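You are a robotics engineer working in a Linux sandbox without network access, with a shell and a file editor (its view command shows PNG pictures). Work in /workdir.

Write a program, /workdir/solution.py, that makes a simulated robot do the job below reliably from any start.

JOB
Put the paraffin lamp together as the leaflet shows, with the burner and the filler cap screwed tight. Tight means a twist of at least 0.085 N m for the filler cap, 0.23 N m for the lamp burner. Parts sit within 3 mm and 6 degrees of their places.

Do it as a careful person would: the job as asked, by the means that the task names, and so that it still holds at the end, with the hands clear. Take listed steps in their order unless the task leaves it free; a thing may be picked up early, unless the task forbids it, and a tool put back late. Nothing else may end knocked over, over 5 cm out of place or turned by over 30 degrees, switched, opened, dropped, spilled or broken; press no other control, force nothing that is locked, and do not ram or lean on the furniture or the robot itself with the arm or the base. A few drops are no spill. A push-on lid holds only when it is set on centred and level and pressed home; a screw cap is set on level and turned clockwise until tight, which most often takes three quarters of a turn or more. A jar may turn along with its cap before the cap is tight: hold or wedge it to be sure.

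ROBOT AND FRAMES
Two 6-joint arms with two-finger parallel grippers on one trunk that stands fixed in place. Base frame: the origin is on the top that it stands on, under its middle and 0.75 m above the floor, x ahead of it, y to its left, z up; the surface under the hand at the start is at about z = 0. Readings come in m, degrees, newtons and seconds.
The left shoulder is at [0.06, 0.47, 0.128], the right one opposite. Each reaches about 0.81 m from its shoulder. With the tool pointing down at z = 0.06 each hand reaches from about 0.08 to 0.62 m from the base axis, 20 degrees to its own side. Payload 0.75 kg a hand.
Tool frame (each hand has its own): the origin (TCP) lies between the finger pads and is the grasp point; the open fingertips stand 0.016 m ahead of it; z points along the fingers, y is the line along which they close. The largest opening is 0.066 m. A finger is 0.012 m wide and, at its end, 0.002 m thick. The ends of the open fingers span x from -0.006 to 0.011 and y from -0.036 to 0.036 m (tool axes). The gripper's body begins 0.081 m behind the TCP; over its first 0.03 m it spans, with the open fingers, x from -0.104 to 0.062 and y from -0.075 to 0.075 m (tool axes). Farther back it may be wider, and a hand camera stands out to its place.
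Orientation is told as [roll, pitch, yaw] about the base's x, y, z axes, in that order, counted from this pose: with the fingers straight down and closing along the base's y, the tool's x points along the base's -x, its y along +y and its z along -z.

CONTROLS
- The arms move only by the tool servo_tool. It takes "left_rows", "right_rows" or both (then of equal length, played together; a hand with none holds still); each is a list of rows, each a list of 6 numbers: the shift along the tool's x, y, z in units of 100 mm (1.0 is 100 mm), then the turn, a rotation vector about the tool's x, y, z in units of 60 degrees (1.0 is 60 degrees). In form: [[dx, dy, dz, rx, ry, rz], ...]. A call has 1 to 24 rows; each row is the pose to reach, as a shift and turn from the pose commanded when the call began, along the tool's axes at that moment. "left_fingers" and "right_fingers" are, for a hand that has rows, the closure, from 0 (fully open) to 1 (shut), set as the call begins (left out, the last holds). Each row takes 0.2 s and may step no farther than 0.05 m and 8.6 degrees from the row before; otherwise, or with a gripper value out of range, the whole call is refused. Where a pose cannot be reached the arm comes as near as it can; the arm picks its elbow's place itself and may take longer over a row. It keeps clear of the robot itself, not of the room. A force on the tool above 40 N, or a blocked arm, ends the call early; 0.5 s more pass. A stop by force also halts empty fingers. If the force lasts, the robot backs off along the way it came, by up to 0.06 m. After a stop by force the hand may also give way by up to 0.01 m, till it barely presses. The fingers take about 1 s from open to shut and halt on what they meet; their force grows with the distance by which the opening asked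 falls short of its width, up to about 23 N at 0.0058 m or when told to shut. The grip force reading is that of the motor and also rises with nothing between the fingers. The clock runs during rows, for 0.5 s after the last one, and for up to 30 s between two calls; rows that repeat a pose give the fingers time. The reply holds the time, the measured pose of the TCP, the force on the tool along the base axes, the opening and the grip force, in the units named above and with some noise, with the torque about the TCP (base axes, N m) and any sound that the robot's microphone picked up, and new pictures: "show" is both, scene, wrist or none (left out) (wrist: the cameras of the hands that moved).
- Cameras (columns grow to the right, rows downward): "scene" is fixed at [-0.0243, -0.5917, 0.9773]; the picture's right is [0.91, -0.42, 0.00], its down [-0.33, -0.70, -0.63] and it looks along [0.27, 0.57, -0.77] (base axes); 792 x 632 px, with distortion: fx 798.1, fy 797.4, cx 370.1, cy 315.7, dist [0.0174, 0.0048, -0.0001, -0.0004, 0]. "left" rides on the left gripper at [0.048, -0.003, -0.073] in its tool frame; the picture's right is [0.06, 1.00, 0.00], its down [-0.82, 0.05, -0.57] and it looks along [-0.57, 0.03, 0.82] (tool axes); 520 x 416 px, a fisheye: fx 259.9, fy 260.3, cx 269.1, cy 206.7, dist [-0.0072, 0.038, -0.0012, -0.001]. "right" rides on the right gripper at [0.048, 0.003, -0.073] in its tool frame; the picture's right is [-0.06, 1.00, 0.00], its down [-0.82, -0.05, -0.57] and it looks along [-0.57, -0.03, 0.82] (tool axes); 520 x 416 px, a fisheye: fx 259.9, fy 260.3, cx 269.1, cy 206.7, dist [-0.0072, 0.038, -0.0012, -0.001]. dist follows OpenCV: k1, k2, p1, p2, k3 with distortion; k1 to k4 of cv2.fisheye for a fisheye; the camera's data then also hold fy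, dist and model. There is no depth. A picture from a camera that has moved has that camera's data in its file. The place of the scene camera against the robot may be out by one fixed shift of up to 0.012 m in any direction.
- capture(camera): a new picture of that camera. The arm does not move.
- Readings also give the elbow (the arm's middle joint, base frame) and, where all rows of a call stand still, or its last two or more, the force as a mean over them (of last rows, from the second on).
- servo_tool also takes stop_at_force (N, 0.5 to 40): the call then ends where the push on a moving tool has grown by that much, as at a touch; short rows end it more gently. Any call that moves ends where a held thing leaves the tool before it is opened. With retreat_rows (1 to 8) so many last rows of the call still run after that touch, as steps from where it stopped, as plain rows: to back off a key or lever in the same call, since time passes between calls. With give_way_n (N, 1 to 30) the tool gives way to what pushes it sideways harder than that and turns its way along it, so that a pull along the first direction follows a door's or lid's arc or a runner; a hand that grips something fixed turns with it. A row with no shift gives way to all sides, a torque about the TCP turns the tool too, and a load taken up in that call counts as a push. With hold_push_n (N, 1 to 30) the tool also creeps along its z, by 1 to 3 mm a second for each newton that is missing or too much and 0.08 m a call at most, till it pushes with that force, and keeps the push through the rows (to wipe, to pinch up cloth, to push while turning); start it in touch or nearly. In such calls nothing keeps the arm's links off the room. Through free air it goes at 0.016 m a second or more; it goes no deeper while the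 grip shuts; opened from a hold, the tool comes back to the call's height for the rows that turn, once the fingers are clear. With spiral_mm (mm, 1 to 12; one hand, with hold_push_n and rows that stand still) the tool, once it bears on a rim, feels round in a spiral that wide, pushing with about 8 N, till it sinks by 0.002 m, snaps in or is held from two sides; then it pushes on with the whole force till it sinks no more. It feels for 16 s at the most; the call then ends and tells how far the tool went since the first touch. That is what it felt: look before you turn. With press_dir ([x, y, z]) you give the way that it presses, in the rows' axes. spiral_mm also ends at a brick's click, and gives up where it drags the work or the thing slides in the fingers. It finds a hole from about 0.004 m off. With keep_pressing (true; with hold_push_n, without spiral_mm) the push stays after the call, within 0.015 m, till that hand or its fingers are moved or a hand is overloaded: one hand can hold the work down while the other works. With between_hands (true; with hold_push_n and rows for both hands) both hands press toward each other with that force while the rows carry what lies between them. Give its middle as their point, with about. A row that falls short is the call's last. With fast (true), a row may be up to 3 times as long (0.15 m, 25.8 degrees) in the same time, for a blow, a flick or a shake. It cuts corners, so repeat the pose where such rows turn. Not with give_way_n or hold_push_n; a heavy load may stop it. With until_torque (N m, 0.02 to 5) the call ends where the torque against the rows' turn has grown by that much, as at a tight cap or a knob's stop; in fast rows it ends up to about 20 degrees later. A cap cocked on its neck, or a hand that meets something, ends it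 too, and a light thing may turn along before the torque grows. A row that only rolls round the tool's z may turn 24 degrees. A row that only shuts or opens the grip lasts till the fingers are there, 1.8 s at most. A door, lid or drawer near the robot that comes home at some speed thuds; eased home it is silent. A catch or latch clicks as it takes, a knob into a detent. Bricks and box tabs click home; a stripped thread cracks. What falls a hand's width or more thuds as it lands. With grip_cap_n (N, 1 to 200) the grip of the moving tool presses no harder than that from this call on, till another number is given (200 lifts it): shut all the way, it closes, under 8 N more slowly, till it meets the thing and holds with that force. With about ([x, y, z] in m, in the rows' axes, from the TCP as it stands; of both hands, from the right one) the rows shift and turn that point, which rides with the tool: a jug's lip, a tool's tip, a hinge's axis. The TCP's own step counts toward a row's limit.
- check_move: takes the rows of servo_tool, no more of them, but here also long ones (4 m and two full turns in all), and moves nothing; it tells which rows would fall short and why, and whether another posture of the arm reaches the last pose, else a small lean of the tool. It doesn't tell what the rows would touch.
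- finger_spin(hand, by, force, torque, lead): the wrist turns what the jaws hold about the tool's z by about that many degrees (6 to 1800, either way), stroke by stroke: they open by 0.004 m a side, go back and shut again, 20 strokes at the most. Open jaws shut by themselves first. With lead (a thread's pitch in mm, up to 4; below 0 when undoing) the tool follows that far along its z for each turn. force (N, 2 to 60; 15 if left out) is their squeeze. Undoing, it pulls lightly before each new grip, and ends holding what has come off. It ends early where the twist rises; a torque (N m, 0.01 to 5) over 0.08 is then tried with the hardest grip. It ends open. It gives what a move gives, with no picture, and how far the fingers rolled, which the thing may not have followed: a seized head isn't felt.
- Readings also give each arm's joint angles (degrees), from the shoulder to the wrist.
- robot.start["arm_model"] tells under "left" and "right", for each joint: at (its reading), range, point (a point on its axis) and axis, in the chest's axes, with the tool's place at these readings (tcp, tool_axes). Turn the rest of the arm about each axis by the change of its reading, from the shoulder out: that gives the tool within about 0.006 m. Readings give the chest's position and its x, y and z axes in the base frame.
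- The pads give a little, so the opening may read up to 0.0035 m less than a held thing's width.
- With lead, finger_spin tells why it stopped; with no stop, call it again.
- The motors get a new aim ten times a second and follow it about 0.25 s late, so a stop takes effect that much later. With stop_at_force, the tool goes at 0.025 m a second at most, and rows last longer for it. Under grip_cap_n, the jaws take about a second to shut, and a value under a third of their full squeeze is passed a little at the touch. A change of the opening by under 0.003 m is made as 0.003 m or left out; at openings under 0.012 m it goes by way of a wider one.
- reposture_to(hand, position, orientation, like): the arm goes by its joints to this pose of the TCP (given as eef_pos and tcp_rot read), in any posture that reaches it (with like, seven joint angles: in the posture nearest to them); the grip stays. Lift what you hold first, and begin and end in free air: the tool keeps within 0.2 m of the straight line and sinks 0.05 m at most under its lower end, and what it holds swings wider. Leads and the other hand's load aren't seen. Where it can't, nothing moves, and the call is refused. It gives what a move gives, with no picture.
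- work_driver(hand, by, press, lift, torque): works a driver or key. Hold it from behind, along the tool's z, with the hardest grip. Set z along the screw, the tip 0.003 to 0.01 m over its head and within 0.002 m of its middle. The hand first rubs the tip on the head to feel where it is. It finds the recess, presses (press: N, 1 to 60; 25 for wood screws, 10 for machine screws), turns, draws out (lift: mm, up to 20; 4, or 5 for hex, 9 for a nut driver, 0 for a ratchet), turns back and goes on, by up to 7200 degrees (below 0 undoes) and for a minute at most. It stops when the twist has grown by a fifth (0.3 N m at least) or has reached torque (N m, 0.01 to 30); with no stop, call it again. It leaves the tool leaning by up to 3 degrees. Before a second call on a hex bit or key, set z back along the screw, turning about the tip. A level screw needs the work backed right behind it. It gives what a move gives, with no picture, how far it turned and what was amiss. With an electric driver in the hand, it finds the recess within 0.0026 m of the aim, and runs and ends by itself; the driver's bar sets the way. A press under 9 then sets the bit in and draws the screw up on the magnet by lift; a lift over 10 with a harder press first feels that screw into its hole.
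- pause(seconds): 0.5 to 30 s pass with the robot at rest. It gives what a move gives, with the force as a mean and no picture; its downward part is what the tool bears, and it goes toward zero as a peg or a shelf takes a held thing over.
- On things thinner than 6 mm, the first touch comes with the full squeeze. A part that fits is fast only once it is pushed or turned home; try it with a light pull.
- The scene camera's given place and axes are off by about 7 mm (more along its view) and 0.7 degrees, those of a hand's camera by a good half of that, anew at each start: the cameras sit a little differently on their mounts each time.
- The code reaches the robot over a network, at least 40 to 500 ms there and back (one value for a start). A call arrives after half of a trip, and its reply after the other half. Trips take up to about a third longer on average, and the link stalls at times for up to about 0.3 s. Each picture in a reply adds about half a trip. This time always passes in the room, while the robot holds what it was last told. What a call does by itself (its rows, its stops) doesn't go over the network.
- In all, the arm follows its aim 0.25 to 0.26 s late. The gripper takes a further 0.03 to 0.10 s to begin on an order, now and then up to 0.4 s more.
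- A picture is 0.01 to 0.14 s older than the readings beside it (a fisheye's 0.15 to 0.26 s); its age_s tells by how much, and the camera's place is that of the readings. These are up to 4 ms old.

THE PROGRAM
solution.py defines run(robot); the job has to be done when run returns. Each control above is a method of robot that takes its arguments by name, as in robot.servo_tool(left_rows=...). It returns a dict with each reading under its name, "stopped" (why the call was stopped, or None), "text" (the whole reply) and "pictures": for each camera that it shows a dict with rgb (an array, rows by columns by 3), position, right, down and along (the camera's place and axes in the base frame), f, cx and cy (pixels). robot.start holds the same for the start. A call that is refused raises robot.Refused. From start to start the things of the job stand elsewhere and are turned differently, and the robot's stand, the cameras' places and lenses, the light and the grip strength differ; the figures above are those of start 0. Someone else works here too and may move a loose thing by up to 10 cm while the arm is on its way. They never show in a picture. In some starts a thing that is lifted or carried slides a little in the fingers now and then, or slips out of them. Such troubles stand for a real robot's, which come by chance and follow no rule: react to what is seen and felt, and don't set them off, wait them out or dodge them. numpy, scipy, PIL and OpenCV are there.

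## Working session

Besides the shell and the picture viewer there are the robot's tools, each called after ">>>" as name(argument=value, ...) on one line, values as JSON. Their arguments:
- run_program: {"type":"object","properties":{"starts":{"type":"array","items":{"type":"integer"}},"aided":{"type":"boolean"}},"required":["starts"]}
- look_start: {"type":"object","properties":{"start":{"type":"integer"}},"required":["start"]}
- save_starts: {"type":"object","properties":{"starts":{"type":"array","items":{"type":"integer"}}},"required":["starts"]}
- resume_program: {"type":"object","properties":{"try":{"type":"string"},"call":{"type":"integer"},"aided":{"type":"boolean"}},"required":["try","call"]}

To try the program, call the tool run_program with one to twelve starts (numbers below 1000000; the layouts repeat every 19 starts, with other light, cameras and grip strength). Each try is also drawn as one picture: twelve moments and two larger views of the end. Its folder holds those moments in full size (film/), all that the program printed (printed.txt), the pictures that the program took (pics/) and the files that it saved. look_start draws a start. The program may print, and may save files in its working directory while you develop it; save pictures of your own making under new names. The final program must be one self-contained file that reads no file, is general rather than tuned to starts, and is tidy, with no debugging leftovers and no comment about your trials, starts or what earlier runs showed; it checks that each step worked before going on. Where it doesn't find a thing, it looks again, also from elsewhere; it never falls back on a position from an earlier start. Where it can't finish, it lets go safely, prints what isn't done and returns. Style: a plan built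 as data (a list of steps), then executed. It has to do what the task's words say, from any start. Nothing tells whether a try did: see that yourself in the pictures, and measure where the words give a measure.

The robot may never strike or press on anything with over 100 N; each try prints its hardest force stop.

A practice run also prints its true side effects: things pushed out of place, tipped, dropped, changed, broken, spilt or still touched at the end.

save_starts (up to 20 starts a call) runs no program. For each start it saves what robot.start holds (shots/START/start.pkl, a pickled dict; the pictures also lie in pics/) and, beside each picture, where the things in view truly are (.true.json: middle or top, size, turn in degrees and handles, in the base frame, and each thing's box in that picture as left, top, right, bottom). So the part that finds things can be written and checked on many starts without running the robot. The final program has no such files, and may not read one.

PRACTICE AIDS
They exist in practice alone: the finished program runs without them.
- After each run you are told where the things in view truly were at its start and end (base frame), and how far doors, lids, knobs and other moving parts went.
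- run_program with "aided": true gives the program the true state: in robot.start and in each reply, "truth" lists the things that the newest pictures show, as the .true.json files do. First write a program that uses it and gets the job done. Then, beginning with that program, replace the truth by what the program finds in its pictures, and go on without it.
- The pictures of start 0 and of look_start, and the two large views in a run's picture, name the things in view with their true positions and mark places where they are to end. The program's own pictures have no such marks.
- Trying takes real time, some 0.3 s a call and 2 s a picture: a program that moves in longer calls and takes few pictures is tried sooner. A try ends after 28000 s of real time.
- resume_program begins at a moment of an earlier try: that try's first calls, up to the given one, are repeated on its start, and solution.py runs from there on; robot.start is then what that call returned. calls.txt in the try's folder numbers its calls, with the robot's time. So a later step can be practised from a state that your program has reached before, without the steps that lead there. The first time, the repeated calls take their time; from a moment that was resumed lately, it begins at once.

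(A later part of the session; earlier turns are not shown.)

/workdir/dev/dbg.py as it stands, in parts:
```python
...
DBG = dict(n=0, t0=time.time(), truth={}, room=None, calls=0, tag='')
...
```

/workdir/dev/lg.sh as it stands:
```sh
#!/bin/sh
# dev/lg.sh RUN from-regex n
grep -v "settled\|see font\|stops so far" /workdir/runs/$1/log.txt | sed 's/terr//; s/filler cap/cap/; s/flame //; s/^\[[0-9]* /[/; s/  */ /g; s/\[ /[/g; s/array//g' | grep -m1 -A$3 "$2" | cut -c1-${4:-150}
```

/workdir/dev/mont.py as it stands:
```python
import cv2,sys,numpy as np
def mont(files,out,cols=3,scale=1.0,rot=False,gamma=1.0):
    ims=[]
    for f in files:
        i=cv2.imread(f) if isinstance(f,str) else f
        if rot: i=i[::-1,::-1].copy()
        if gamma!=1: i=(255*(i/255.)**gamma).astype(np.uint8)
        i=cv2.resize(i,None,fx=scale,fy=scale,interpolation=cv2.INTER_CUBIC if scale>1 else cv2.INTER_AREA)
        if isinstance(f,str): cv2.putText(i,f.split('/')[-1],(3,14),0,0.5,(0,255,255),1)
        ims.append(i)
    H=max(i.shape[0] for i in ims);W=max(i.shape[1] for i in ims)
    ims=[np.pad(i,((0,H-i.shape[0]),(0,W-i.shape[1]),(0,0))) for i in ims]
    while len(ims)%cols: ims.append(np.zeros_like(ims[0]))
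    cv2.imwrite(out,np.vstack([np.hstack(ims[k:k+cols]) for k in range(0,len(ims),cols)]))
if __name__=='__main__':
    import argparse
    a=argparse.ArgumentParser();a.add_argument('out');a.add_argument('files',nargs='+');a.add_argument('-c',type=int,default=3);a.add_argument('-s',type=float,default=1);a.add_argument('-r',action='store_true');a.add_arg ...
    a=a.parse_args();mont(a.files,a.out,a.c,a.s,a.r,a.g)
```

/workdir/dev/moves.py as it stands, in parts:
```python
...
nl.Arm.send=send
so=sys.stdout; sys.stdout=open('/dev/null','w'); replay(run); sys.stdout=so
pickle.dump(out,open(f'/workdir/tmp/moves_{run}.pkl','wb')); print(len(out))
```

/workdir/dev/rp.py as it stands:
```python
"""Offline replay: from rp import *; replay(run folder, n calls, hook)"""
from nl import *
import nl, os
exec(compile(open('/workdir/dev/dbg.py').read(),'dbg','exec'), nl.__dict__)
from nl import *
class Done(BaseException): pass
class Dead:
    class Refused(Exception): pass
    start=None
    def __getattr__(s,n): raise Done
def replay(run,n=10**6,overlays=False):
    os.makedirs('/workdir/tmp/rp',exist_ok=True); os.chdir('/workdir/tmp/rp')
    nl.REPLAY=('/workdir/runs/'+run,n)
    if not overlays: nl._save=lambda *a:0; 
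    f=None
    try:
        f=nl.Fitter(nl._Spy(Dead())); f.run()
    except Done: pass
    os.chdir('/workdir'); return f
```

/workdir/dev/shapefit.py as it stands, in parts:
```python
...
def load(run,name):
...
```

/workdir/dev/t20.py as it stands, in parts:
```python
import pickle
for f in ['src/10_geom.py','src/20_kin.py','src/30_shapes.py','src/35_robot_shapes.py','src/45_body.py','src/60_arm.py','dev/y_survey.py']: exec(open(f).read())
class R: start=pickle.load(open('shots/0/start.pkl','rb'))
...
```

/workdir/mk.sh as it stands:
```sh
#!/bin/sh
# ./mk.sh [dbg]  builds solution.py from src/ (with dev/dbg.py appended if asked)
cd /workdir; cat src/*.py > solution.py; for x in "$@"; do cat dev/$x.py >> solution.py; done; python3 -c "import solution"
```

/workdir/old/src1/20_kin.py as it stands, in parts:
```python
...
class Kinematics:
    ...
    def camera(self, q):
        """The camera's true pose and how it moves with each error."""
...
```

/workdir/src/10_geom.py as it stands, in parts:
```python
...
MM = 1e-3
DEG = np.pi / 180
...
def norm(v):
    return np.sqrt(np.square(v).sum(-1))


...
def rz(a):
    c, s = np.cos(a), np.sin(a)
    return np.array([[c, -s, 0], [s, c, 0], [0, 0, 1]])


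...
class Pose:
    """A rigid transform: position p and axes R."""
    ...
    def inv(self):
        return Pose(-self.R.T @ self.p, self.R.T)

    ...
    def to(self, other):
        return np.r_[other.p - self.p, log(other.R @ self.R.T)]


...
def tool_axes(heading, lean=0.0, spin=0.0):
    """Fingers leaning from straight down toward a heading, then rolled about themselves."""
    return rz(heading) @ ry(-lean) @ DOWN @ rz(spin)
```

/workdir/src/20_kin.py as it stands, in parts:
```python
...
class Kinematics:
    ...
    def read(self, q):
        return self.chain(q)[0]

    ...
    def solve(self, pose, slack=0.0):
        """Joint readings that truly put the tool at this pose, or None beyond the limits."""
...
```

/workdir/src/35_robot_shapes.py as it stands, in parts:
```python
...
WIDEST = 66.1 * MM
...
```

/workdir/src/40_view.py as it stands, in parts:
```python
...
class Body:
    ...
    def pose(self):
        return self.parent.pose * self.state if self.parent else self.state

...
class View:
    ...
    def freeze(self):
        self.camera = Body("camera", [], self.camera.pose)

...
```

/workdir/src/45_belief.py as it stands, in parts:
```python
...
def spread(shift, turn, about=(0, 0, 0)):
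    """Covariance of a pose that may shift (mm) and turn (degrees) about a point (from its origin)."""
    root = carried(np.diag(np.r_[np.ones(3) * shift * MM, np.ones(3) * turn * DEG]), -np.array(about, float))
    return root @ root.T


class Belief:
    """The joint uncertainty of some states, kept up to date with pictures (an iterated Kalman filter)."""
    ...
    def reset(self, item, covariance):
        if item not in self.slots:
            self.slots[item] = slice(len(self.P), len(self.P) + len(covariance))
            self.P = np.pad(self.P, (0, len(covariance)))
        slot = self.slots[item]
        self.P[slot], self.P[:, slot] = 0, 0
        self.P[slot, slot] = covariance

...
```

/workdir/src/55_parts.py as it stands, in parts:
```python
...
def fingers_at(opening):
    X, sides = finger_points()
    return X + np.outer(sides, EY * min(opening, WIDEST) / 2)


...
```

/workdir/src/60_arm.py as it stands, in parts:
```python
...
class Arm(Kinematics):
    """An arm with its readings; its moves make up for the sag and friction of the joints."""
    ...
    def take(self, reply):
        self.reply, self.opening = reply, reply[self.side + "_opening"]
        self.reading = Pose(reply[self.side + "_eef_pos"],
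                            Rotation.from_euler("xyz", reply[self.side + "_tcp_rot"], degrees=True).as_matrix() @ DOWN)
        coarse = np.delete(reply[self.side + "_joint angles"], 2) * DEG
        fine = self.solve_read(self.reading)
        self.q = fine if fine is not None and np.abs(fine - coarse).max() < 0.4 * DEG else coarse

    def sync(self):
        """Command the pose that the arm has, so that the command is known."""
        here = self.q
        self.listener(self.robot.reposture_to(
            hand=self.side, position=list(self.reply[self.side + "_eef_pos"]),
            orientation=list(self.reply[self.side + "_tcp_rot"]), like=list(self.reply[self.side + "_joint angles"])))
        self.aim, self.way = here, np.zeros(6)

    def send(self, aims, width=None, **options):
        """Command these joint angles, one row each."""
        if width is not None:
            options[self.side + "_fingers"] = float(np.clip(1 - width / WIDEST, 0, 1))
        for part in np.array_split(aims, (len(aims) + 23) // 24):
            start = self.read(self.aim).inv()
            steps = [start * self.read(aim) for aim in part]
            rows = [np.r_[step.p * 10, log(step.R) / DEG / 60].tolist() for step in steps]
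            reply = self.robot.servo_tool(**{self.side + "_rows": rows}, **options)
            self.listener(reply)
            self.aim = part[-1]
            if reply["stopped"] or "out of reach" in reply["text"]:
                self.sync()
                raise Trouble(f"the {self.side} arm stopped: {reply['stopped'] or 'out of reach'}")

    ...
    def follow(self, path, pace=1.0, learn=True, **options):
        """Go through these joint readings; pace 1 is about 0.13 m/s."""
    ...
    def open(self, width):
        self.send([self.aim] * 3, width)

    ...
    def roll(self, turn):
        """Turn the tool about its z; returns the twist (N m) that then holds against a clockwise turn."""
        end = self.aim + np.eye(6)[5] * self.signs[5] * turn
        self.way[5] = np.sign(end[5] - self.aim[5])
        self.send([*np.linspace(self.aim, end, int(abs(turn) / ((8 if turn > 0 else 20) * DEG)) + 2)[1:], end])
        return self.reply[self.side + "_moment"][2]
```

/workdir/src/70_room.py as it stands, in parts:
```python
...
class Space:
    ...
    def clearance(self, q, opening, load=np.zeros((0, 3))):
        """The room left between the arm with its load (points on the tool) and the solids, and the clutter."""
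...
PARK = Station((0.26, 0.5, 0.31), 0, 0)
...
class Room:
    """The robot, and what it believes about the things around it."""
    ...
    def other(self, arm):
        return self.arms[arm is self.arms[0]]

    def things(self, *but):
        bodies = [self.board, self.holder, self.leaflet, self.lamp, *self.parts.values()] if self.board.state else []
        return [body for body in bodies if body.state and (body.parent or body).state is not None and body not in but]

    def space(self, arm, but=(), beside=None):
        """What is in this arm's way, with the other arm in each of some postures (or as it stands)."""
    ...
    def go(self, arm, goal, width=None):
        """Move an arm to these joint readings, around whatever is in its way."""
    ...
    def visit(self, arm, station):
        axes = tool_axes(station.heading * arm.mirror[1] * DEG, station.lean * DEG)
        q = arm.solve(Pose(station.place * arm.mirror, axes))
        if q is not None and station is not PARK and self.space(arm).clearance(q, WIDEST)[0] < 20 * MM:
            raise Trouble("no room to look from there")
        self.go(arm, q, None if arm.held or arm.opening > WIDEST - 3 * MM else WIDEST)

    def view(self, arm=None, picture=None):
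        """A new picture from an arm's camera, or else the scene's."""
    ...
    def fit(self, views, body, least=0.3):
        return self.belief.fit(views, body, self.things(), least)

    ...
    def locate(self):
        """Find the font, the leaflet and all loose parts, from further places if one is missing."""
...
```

View /workdir/tmp/a.png

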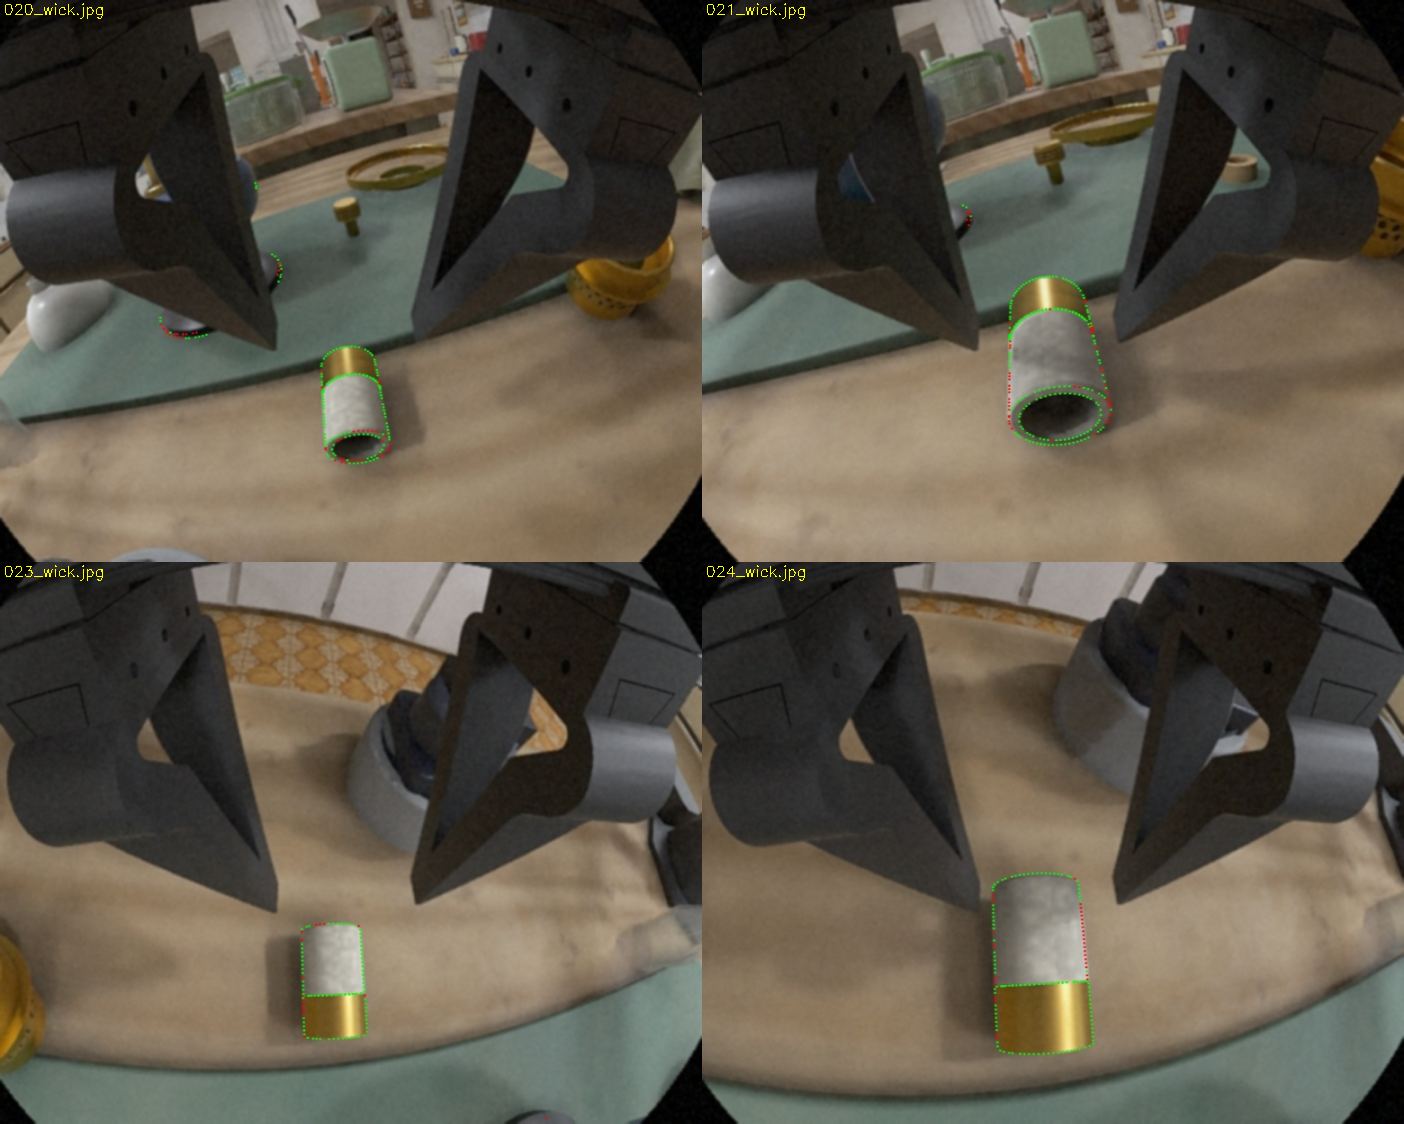

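```bash
cd /workdir && cat > dev/t43.py <<'E'
from rp import *
so=sys.stdout
og=nl.Arm.settle
def st(s,goal,*a):
    if s.side=='right' and nl.DBG['calls']>240:
        X=goal(fingers_at(s.opening)); Y=s.pose(fingers_at(s.opening))
        print('SETTLE c',nl.DBG['calls'],'goal tipz %.1f now %.1f'%(X[:,2].min()*1e3,Y[:,2].min()*1e3),'y',goal.R[:,1]*100,'z',goal.z*100,'miss',s.pose.to(goal)[:3]*1e3,'learned',s.learned.ravel()/DEG*10,file=so)
    return og(s,goal,*a)
nl.Arm.settle=st
sys.stdout=open('/dev/null','w')
replay('025_start12',345)
E
export OMP_NUM_THREADS=1; python3 dev/t43.py; dev/lg.sh 025_start12 "c32[0-9].*plan wick" 50 170 | grep -v "^ [a-z]"
```

```text
SETTLE c 246 goal tipz 3.9 now 6.1 y [ 1.4 96.6 25.9] z [ 40.3  23.1 -88.6] miss [ 1.4  1.7 -2.2] learned [-0.3  1.1  1.  -1.8 -1.6  2.7 -0.1  2.9 -1.5  2.6 -1.2  0.3]
SETTLE c 289 goal tipz 2.6 now 7.5 y [ -1.7 -96.6 -25.9] z [ 21.4  24.9 -94.4] miss [ 3.5 -1.7 -5.1] learned [ 0.6  1.5  1.7 -2.  -2.4  2.6  0.6  3.6 -1.9  1.8  2.4 -0. ]
[c324 649s] plan wick
[c324 649s] CARRY wick left grip z 40 beta -90 direct 3.4 to seat q [82.2 44.2 60. 5.1 75.5 83.1] [34.9 38.3 85.8 89.2 99.7 56. ]
[c324 649s] route left 4
[c329 676s] see wick #26 sup 0.61 moved [-1.2 1. 2.8] 0.5 [-3.4 1.8 1.3] tilt 90/90 yaw 89.0
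[c331 680s] see wick #27 sup 0.51 moved [-0.1 0.1 0.3] 0.3 [-3.4 1.8 1.7] tilt 90/90 yaw 89.0
[c336 688s] shut left 28.5 9.2
[c338 690s] see wick #28 sup 0.50 moved [0.6 -0. 0.4] 0.3 [-3.6 1.4 2.5] tilt 91/90 yaw 89.0
[c338 690s] route left 5
[c344 715s] WATCH (([91.2, -172. , 34.2]), ([39. , 23.3, 74.4, 46.9, 78.8, -87.8])) own [63.6 55.6 97.3]
[c346 715s] see wick #29 sup 0.48 moved [0.7 0.1 1.5] 1.3 [-2.1 3.5 2.2] tilt 1/0 yaw 177.0
[c349 718s] see wick #30 sup 0.52 moved [0.1 -0.1 -0.1] 0.5 [-1.5 3.2 2.6] tilt 1/1 yaw 177.0
[c349 718s] misfit at 72 [1.9 -1. 0.2] [-1.8 -0.5]
[c360 729s] see wick #31 sup 0.55 moved [0. 0.1 0.3] 0.2 [-1.9 3.4 2.9] tilt 1/1 yaw 177.0
[c360 729s] misfit at 61 [1.5 1.3 0.5] [-1.2 -1. ]
[c366 734s] see wick #32 sup 0.51 moved [-0. 0.1 0. ] 0.3 [-1.9 3.4 2.8] tilt 1/0 yaw 177.0
[c366 734s] misfit at 50 [0.7 7.2 0.4] [0.7 -0.2]
[c370 737s] see wick #33 sup 0.54 moved [-0.1 -0.1 -0.1] 0.2 [-2.9 2.6 2.7] tilt 1/1 yaw 177.0
[c370 737s] misfit at 72 [1.6 0.1 0.3] [1.5 0.3]
[c376 742s] see wick #34 sup 0.55 moved [0.1 0.2 0.2] 0.1 [-2.8 3.7 2.7] tilt 1/0 yaw 177.0
[c376 742s] misfit at 61 [1. 0.1 0.2] [-0.5 0.8]
[c380 746s] see wick #35 sup 0.51 moved [0.1 0.3 0.1] 0.4 [-2.7 3.4 2.8] tilt 1/0 yaw 177.0
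[c380 746s] misfit at 50 [1.2 7.3 0.2] [0.6 -1.1]
[c384 749s] see wick #36 sup 0.54 moved [0. 0. -0.1] 0.3 [-2.7 3.4 2.9] tilt 1/0 yaw 177.0
[c384 749s] misfit at 72 [0.5 -1.6 0.3] [0.4 0.2]
[c388 752s] see wick #37 sup 0.54 moved [-0. 0. 0.] 0.1 [-2.7 4. 2.3] tilt 1/0 yaw 177.0
[c388 752s] misfit at 61 [1.1 -1.2 0.3] [-0. 1.1]
[c392 755s] see wick #38 sup 0.52 moved [0.2 0.4 0.1] 0.5 [-3.2 3.5 2.7] tilt 1/0 yaw 177.0
[c392 755s] misfit at 50 [0.7 7.3 0.4] [-0.5 0.5]
[c396 758s] see wick #39 sup 0.53 moved [0.2 0.1 -0.1] 0.4 [-2.9 3.9 3. ] tilt 1/1 yaw 177.0
[c396 758s] misfit at 72 [0.9 -0.5 0.4] [-0.1 0.9]
[c400 761s] see wick #40 sup 0.54 moved [0. 0. 0.1] 0.1 [-3.3 4.1 2.4] tilt 1/0 yaw 177.0
[c400 761s] misfit at 61 [0.3 -0. 0.3] [-0.3 0.2]
[c406 766s] see wick #41 sup 0.51 moved [0.1 0.2 -0.1] 0.3 [-3.4 4.2 1.9] tilt 1/0 yaw 177.0
[c406 766s] misfit at 50 [0.4 7.5 0.4] [-0.4 -0.1]
[c410 769s] see wick #42 sup 0.51 moved [-0.2 -0.1 -0.2] 0.1 [-2.8 4.4 2.3] tilt 1/0 yaw 177.0
[c410 769s] misfit at 72 [0.9 -1.1 0.3] [-0. 0.9]
[c414 773s] see wick #43 sup 0.52 moved [0.1 -0. 0.2] 0.2 [-3.2 4.4 2.3] tilt 1/0 yaw 177.0
[c414 773s] misfit at 61 [0.8 -1. 0.3] [0.1 -0.8]
[c419 777s] see wick #44 sup 0.48 moved [0.4 0.6 0.1] 0.9 [-2.6 4.1 2.4] tilt 2/1 yaw 177.0
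[c419 777s] misfit at 50 [1.2 7.1 0.8] [0.3 -1.1]
wick: the wick doesn't go in
[c420 779s] LET GO
[c424 791s] route left 4
[c428 804s] see wick #45 sup 0.51 moved [-0. 0.2 0.3] 0.8 [-4.3 2.3 2.3] tilt 93/92 yaw 88.0
[c431 808s] see wick #46 sup 0.53 moved [-0. 0. 0.1] 0.1 [-3.8 1.4 1.6] tilt 90/90 yaw 89.0
[c437 817s] see wick #47 sup 0.58 moved [0.1 -0. 1.1] 0.0 [-3.9 1.7 2.1] tilt 90/90 yaw 89.0
[c438 818s] route left 4
Not done: put on the wick
Not done: put on the burner
Not done: screw tight the burner
Not done: put on the spreader
```

```bash
cd /workdir && grep -A22 "c346 " runs/025_start12/log.txt | grep -v TEXT | sed 's/^\[[0-9]* /[/; s/  */ /g' | cut -c1-150 | head -24; cd runs/025_start12/ov; python3 /workdir/dev/mont.py /workdir/tmp/a.png 031_wick.jpg 032_wick.jpg -c 1 -s 1
```

```text
[c346 715s] see font #0 sup 0.45 moved [-4. 1.6 -0.5] 1.1 terr [-7.5 1.6 2.3] tilt 1/0 yaw -91.0
[c346 715s] see wick #29 sup 0.48 moved [0.7 0.1 1.5] 1.3 terr [-2.1 3.5 2.2] tilt 1/0 yaw 177.0
[c349 718s] see font #0 sup 0.44 moved [-0.1 0. 0. ] 0.1 terr [-7.7 1.2 1.8] tilt 1/0 yaw -91.0
[c349 718s] see wick #30 sup 0.52 moved [ 0.1 -0.1 -0.1] 0.5 terr [-1.5 3.2 2.6] tilt 1/1 yaw 177.0
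[c349 718s] misfit at 72 [ 1.9 -1. 0.2] [-1.8 -0.5]
[c357 727s] settled [-0.1 -0.3 -0.6] 0.1
[c360 729s] see font #0 sup 0.45 moved [ 0. -0.1 0. ] 0.0 terr [-7.7 0.9 1.7] tilt 1/0 yaw -91.0
[c360 729s] see wick #31 sup 0.55 moved [0. 0.1 0.3] 0.2 terr [-1.9 3.4 2.9] tilt 1/1 yaw 177.0
[c360 729s] misfit at 61 [1.5 1.3 0.5] [-1.2 -1. ]
[c363 732s] settled [ 0.3 0.1 -1.1] 0.3
```

View /workdir/tmp/a.png

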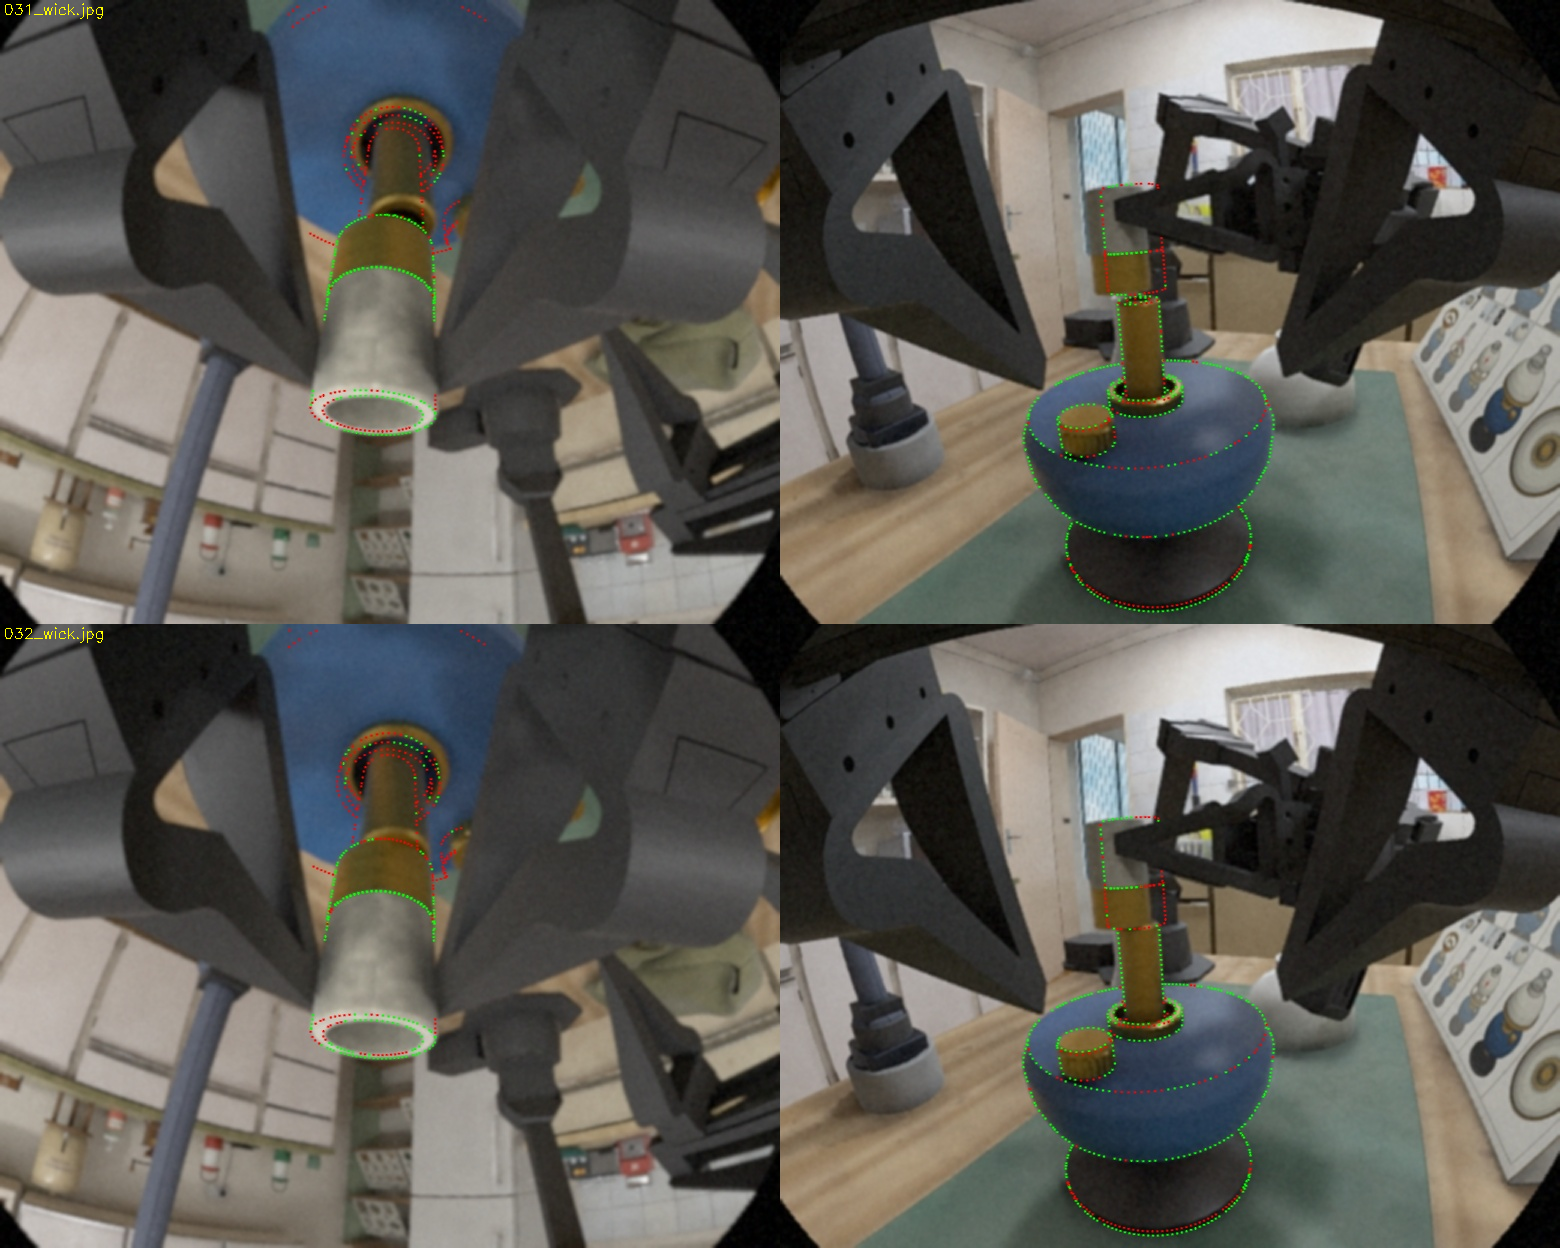

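```bash
cd /workdir && cat > dev/x_wide.py <<'E'

def run(robot):
    import pickle
    room = Room(robot); rnd = np.random.default_rng(0); out = []
    for arm in room.arms: arm.sync()
    room.locate()
    for arm in room.arms:
        n = 0
        while n < 70:
            target = room.lamp.pose.p + [rnd.uniform(-.05, .05), rnd.uniform(-.1, .1), 0.04]
            R = tool_axes(rnd.uniform(0, 360) * DEG, rnd.uniform(-10, 75) * DEG, rnd.uniform(-180, 180) * DEG)
            m = arm.camera.state
            q = arm.solve(Pose(target - R @ (m.p + m.z * rnd.uniform(.24, .4)), R))
            if q is None or (R @ m.z)[2] > -.35 or np.any(room.space(arm).clearance(q, WIDEST) < [25 * MM, 15 * MM]): continue
            try: room.go(arm, q)
            except Trouble as e: print(e); continue
            n += 1
            for k in range(1 + (n % 3 == 0)):
                if k:
                    try: arm.follow([arm.q - arm.way * 1.5 * DEG])
                    except Trouble: break
                robot.pause(seconds=.5)
                p = robot.capture(camera=arm.side)['pictures'][arm.side]
                out.append(dict(side=arm.side, q=arm.q, way=arm.way.copy(), pic=p, reply={k: v for k, v in arm.reply.items() if k not in ('pictures', 'truth')}, guess=(arm.camera.pose.p, arm.camera.pose.R), oq=room.other(arm).q, k=k))
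        room.visit(arm, PARK)
    P = lambda b: (b.pose.p, b.pose.R)
    pickle.dump(dict(start=robot.start, out=out, things={b.name: P(b) for b in room.things()}, state=[(a.state, a.camera.state.p, a.camera.state.R) for a in room.arms]), open('wide.pkl', 'wb'))
E
./mk.sh x_wide
```

```text
(no output)
```

>>> run_program(starts=[12,7], aided=true)

```text
start 12: the program crashed; ended at 838 s after 366 calls; force stops 0; side effects: none; picture: runs/026_start12/film.png
truly, at the start (base frame, m): round wick middle [0.127, -0.071, 0.015], turned 89.0 degrees; flame spreader middle [0.323, -0.093, 0.03], turned 156.0 degrees; shade ring middle [0.442, -0.173, 0.026], turned 72.0 degrees; lamp chimney middle [0.141, 0.264, 0.067], turned 131.0 degrees; opal lamp shade middle [0.344, 0.291, 0.052], turned -180.0 degrees; filler cap middle [0.415, 0.104, 0.019], turned 16.0 degrees; lamp burner middle [0.151, -0.24, 0.032], turned 105.0 degrees; lamp font middle [0.29, 0.04, 0.095], turned -90.0 degrees; lamp board middle [0.32, 0.04, 0.012], turned -90.0 degrees; khaki shorts middle [0.341, -0.474, 0.034], its own corners (two of the hem, then the upper outer ends) [[0.351, -0.428, 0.001], [0.222, -0.437, 0.001], [0.223, -0.541, 0.006], [0.371, -0.567, 0.002]], the middle of its top edge [0.265, -0.494, 0.001], 18% lying open; paraffin lamp leaflet middle [0.615, 0.295, 0.133], turned -87.0 degrees
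truly, at the end (base frame, m): round wick middle [0.127, -0.071, 0.015], turned 89.0 degrees; flame spreader middle [0.323, -0.093, 0.03], turned 156.0 degrees; shade ring middle [0.442, -0.173, 0.026], turned 72.0 degrees; lamp chimney middle [0.141, 0.264, 0.067], turned 131.0 degrees; opal lamp shade middle [0.344, 0.291, 0.052], turned -180.0 degrees; filler cap middle [0.415, 0.104, 0.019], turned 16.0 degrees; lamp burner middle [0.151, -0.24, 0.032], turned 105.0 degrees; lamp font middle [0.29, 0.04, 0.095], turned -90.0 degrees; paraffin lamp leaflet middle [0.615, 0.295, 0.133], turned -87.0 degrees; lamp board middle [0.32, 0.04, 0.012], turned -90.0 degrees; khaki shorts middle [0.341, -0.474, 0.034], its own corners (two of the hem, then the upper outer ends) [[0.351, -0.428, 0.001], [0.222, -0.437, 0.001], [0.223, -0.541, 0.006], [0.371, -0.567, 0.002]], the middle of its top edge [0.265, -0.494, 0.001], 18% lying open
Traceback (most recent call last):
  File "solution.py", line 1930, in run
    try: room.go(arm, q)
         ~~~~~~~^^^^^^^^
  File "solution.py", line 1359, in go
    arm.follow(self.space(arm).route(goal, max(arm.opening, width or 0), load), width=width)
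    ~~~~~~~~~~^^^^^^^^^^^^^^^^^^^^^^^^^^^^^^^^^^^^^^^^^^^^^^^^^^^^^^^^^^^^^^^^^^^^^^^^^^^^^^
  File "solution.py", line 1174, in follow
    self.send(aims + aims[-1:], **options)
    ~~~~~~~~~^^^^^^^^^^^^^^^^^^^^^^^^^^^^^
  File "solution.py", line 1146, in send
    reply = self.robot.servo_tool(**{self.side + "_rows": rows}, **options)
Refused: row 1 steps farther than a row can; nothing moved

start 7: the program ran to its end; ended at 1955 s after 764 calls; force stops 0; side effects: none; picture: runs/026_start7/film.png
truly, at the start (base frame, m): round wick middle [0.346, 0.184, 0.039], turned 115.0 degrees; flame spreader middle [0.073, 0.092, 0.012], turned 89.0 degrees; shade ring middle [0.447, -0.14, 0.026], turned 158.0 degrees; lamp chimney middle [0.432, 0.172, 0.079], turned -111.0 degrees; opal lamp shade middle [0.383, 0.401, 0.052], turned 71.0 degrees; filler cap middle [0.179, 0.018, 0.019], turned -163.0 degrees; lamp burner middle [0.196, -0.255, 0.037], turned -162.0 degrees; lamp font middle [0.29, 0.04, 0.095], turned -90.0 degrees; lamp board middle [0.32, 0.04, 0.012], turned -90.0 degrees; paraffin lamp leaflet middle [0.592, 0.279, 0.133], turned -91.0 degrees
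truly, at the end (base frame, m): round wick middle [0.346, 0.184, 0.039], turned 115.0 degrees; flame spreader middle [0.073, 0.092, 0.012], turned 89.0 degrees; shade ring middle [0.447, -0.14, 0.026], turned 158.0 degrees; lamp chimney middle [0.432, 0.172, 0.079], turned -111.0 degrees; opal lamp shade middle [0.383, 0.401, 0.052], turned 71.0 degrees; filler cap middle [0.179, 0.018, 0.019], turned -163.0 degrees; lamp burner middle [0.196, -0.255, 0.037], turned -162.0 degrees; khaki shorts middle [0.341, -0.474, 0.034], its own corners (two of the hem, then the upper outer ends) [[0.351, -0.428, 0.001], [0.222, -0.437, 0.001], [0.223, -0.541, 0.006], [0.371, -0.567, 0.002]], the middle of its top edge [0.265, -0.494, 0.001], 18% lying open
```

```bash
cd /workdir && python3 - <<'E'
p='src/60_arm.py'; s=open(p).read()
s=s.replace('''        for part in np.array_split(aims, (len(aims) + 23) // 24):
''','''        aims = np.vstack([np.linspace(a, b, int(norm(self.read(a).to(self.read(b))[3:]) / (8 * DEG)) + 2)[1:]
                          for a, b in pairwise([self.aim, *aims])])
        for part in np.array_split(aims, (len(aims) + 23) // 24):
''')
s=s.replace('''self.send([*np.linspace(self.aim, end, int(abs(turn) / ((8 if turn > 0 else 20) * DEG)) + 2)[1:], end])''','''self.send([end, end])''')
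open(p,'w').write(s)
E
cat > dev/t44.py <<'E'
from nl import *
import os
run=sys.argv[1]; W=pickle.load(open(f'runs/{run}/wide.pkl','rb'))
class R: start=W['start']
room=Room(R()); T={t['name']:t for t in W['start']['truth']}
TRUE={'font':'lamp font','shade':'opal lamp shade','board':'lamp board'}
B=Pose(*W['things']['board']); Bt=Pose(T['lamp board']['centre'][:2]+[0],rz((T['lamp board']['yaw']+90)*DEG)); M=Bt*B.inv()
solids=[]
for b in [room.board,room.holder,room.lamp,room.leaflet,*room.parts.values()]:
    b.state,b.parent=M*Pose(*W['things'][b.name]),None
room.lamp.state=Pose(T['lamp font']['centre'][:2]+[.012],rz(-90*DEG)); 
sh=room.parts['shade']; sh.state=Pose(T['opal lamp shade']['centre'][:2]+[.012])
for a,s in zip(room.arms,W['state']): a.state=s[0]; a.camera.state=Pose(s[1],s[2])
out=[]
for o in W['out']:
    for a in room.arms: a.take(o['reply'])
    arm=room.arms[o['side']=='right']; v=room.view(arm,o['pic']); v.freeze(); v.camera.state=M*v.camera.state
    g=v.camera.state; b=Belief(); b.reset(v.camera,spread(4,1.))
    sup=[b.fit([v],x,room.things()) for x in (room.board,room.lamp,sh)]
    b.reset(v.camera,spread(1.5,.3)); sup=[b.fit([v],x,room.things()) for x in (room.lamp,room.board,sh)]
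    P=b.P
    out.append(dict(side=o['side'],q=arm.q,way=o['way'],k=o['k'],cam=(v.camera.state.p,v.camera.state.R),P=P,sup=sup,guess=g.to(v.camera.state)))
    if len(out)%12==0: print(arm.q/DEG,g.to(v.camera.state)*np.r_[[1e3]*3,[1/DEG]*3],np.sqrt(np.diag(P))[:3]*1e3,np.array(sup,float))
pickle.dump((out,W['start']),open(f'tmp/wide_{run}.pkl','wb'))
E
./mk.sh x_wide; export OMP_NUM_THREADS=1; time python3 dev/t44.py 026_start7
```

```text
[ 81.66 -19.94 104.06  -3.97  77.61  79.39] [-0.81  2.55  0.68 -0.32 -0.05 -0.02] [0.49 0.49 0.55] [0.63 0.7   nan]
[70.31  0.07 88.09 -7.88 93.79 14.33] [ 1.95  2.56 -2.06 -0.41  0.2  -0.12] [0.32 0.38 0.27] [0.57 0.9  0.57]
[ 73.31 -14.76 125.58   2.23  27.87 100.69] [ 0.89  0.37 -1.24 -0.06 -0.05  0.02] [0.32 0.32 0.33] [0.68 0.82 0.15]
[59.85 -9.73 95.31 18.55 81.72 65.29] [ 0.98  2.03 -0.88 -0.28 -0.18 -0.07] [0.45 0.4  0.41] [0.6  0.92  nan]
[ 78.98  41.99  36.03  -9.22 104.14  71.33] [ 2.02  0.03 -1.03  0.04  0.24 -0.08] [0.31 0.24 0.25] [0.7  0.77 0.45]
[ 77.12  -9.11 101.77  -7.16  79.89  36.44] [ 0.4   3.01 -1.98 -0.33  0.12  0.05] [0.35 0.47 0.34] [0.61 0.7  0.25]
[ 86.53  -6.1  144.54 -96.89  57.38  21.97] [ 3.98  2.76 -1.18 -0.15  0.07  0.23] [0.4  0.31 0.35] [0.61 0.86  nan]
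[65.51 10.52 73.79 -1.71 99.55 -1.57] [ 0.66 -2.53 -1.11  0.14  0.04 -0.02] [0.36 0.3  0.27] [0.73 0.89 0.53]
[ 88.16  36.36  48.69 -23.98  92.69 152.85] [ 1.6   1.45 -0.83 -0.26 -0.18 -0.06] [0.27 0.37 0.28] [0.67 0.8   nan]
[  44.17    9.9    78.85   16.41   63.55 -123.06] [ 3.87 -0.99 -0.89 -0.21  0.39  0.08] [0.43 0.3  0.33] [0.72 0.89 0.48]
[41.36  1.77 83.16 32.76 99.93 29.1 ] [-1.58 -2.02 -0.98  0.31 -0.33 -0.1 ] [0.54 0.52 0.3 ] [0.72 0.88  nan]
[ 99.37  -8.09 124.02 -76.29  56.92 -68.67] [ 4.11 -2.17 -1.68 -0.31  0.07 -0.45] [0.32 0.29 0.36] [0.72 0.89 0.47]
[ 55.29  28.86  56.47   1.59 101.29 -79.  ] [ 2.81 -2.23 -0.3   0.06  0.43 -0.23] [0.35 0.28 0.16] [0.68 0.69  nan]
[84.08 26.88 55.39 -8.71 95.89 87.82] [ 0.67  0.23  0.3  -0.04  0.03  0.  ] [0.4  0.31 0.34] [0.7  0.71 0.44]
[ 45.17  -4.72 106.98  42.95  66.9   47.2 ] [-1.01 -1.16 -1.56  0.04 -0.45 -0.09] [0.33 0.26 0.31] [0.72 0.9  0.49]
real	0m37.151s
user	0m36.330s
sys	0m0.167s
```

>>> run_program(starts=[12,1], aided=true)

```text
start 12: the program ran to its end; ended at 1641 s after 734 calls; force stops 0; side effects: none; picture: runs/027_start12/film.png
truly, at the start (base frame, m): round wick middle [0.127, -0.071, 0.015], turned 89.0 degrees; flame spreader middle [0.323, -0.093, 0.03], turned 156.0 degrees; shade ring middle [0.442, -0.173, 0.026], turned 72.0 degrees; lamp chimney middle [0.141, 0.264, 0.067], turned 131.0 degrees; opal lamp shade middle [0.344, 0.291, 0.052], turned -180.0 degrees; filler cap middle [0.415, 0.104, 0.019], turned 16.0 degrees; lamp burner middle [0.151, -0.24, 0.032], turned 105.0 degrees; lamp font middle [0.29, 0.04, 0.095], turned -90.0 degrees; lamp board middle [0.32, 0.04, 0.012], turned -90.0 degrees; khaki shorts middle [0.341, -0.474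, 0.034], its own corners (two of the hem, then the upper outer ends) [[0.351, -0.428, 0.001], [0.222, -0.437, 0.001], [0.223, -0.541, 0.006], [0.371, -0.567, 0.002]], the middle of its top edge [0.265, -0.494, 0.001], 18% lying open; paraffin lamp leaflet middle [0.615, 0.295, 0.133], turned -87.0 degrees
truly, at the end (base frame, m): round wick middle [0.127, -0.071, 0.015], turned 89.0 degrees; flame spreader middle [0.323, -0.093, 0.03], turned 156.0 degrees; shade ring middle [0.442, -0.173, 0.026], turned 72.0 degrees; lamp chimney middle [0.141, 0.264, 0.067], turned 131.0 degrees; opal lamp shade middle [0.344, 0.291, 0.052], turned -180.0 degrees; filler cap middle [0.415, 0.104, 0.019], turned 16.0 degrees; lamp burner middle [0.151, -0.24, 0.032], turned 105.0 degrees; khaki shorts middle [0.341, -0.474, 0.034], its own corners (two of the hem, then the upper outer ends) [[0.351, -0.428, 0.001], [0.222, -0.437, 0.001], [0.223, -0.541, 0.006], [0.371, -0.567, 0.002]], the middle of its top edge [0.265, -0.494, 0.001], 18% lying open

start 1: the program ran to its end; ended at 1822 s after 737 calls; force stops 0; side effects: none; picture: runs/027_start1/film.png
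truly, at the start (base frame, m): round wick middle [0.146, -0.045, 0.027], turned -167.0 degrees; flame spreader middle [0.48, -0.053, 0.018], turned 56.0 degrees; shade ring middle [0.465, -0.179, 0.026], turned 178.0 degrees; lamp chimney middle [0.432, 0.154, 0.079], turned -156.0 degrees; opal lamp shade middle [0.348, 0.399, 0.052], turned 161.0 degrees; filler cap middle [0.254, 0.237, 0.019], turned 165.0 degrees; lamp burner middle [0.313, -0.266, 0.037], turned -163.0 degrees; lamp font middle [0.29, 0.04, 0.095], turned -90.0 degrees; lamp board middle [0.32, 0.04, 0.012], turned -90.0 degrees; khaki shorts middle [0.341, -0.474, 0.034], its own corners (two of the hem, then the upper outer ends) [[0.351, -0.428, 0.001], [0.222, -0.437, 0.001], [0.223, -0.541, 0.006], [0.371, -0.567, 0.002]], the middle of its top edge [0.265, -0.494, 0.001], 18% lying open; paraffin lamp leaflet middle [0.612, 0.324, 0.133], turned -89.0 degrees
truly, at the end (base frame, m): round wick middle [0.146, -0.045, 0.027], turned -167.0 degrees; flame spreader middle [0.48, -0.053, 0.018], turned 56.0 degrees; shade ring middle [0.465, -0.179, 0.026], turned 178.0 degrees; lamp chimney middle [0.432, 0.154, 0.079], turned -156.0 degrees; opal lamp shade middle [0.348, 0.399, 0.052], turned 161.0 degrees; filler cap middle [0.254, 0.237, 0.019], turned 165.0 degrees; lamp burner middle [0.313, -0.266, 0.037], turned -163.0 degrees; khaki shorts middle [0.341, -0.474, 0.034], its own corners (two of the hem, then the upper outer ends) [[0.351, -0.428, 0.001], [0.222, -0.437, 0.001], [0.223, -0.541, 0.006], [0.371, -0.567, 0.002]], the middle of its top edge [0.265, -0.494, 0.001], 18% lying open; paraffin lamp leaflet middle [0.612, 0.324, 0.133], turned -89.0 degrees
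```

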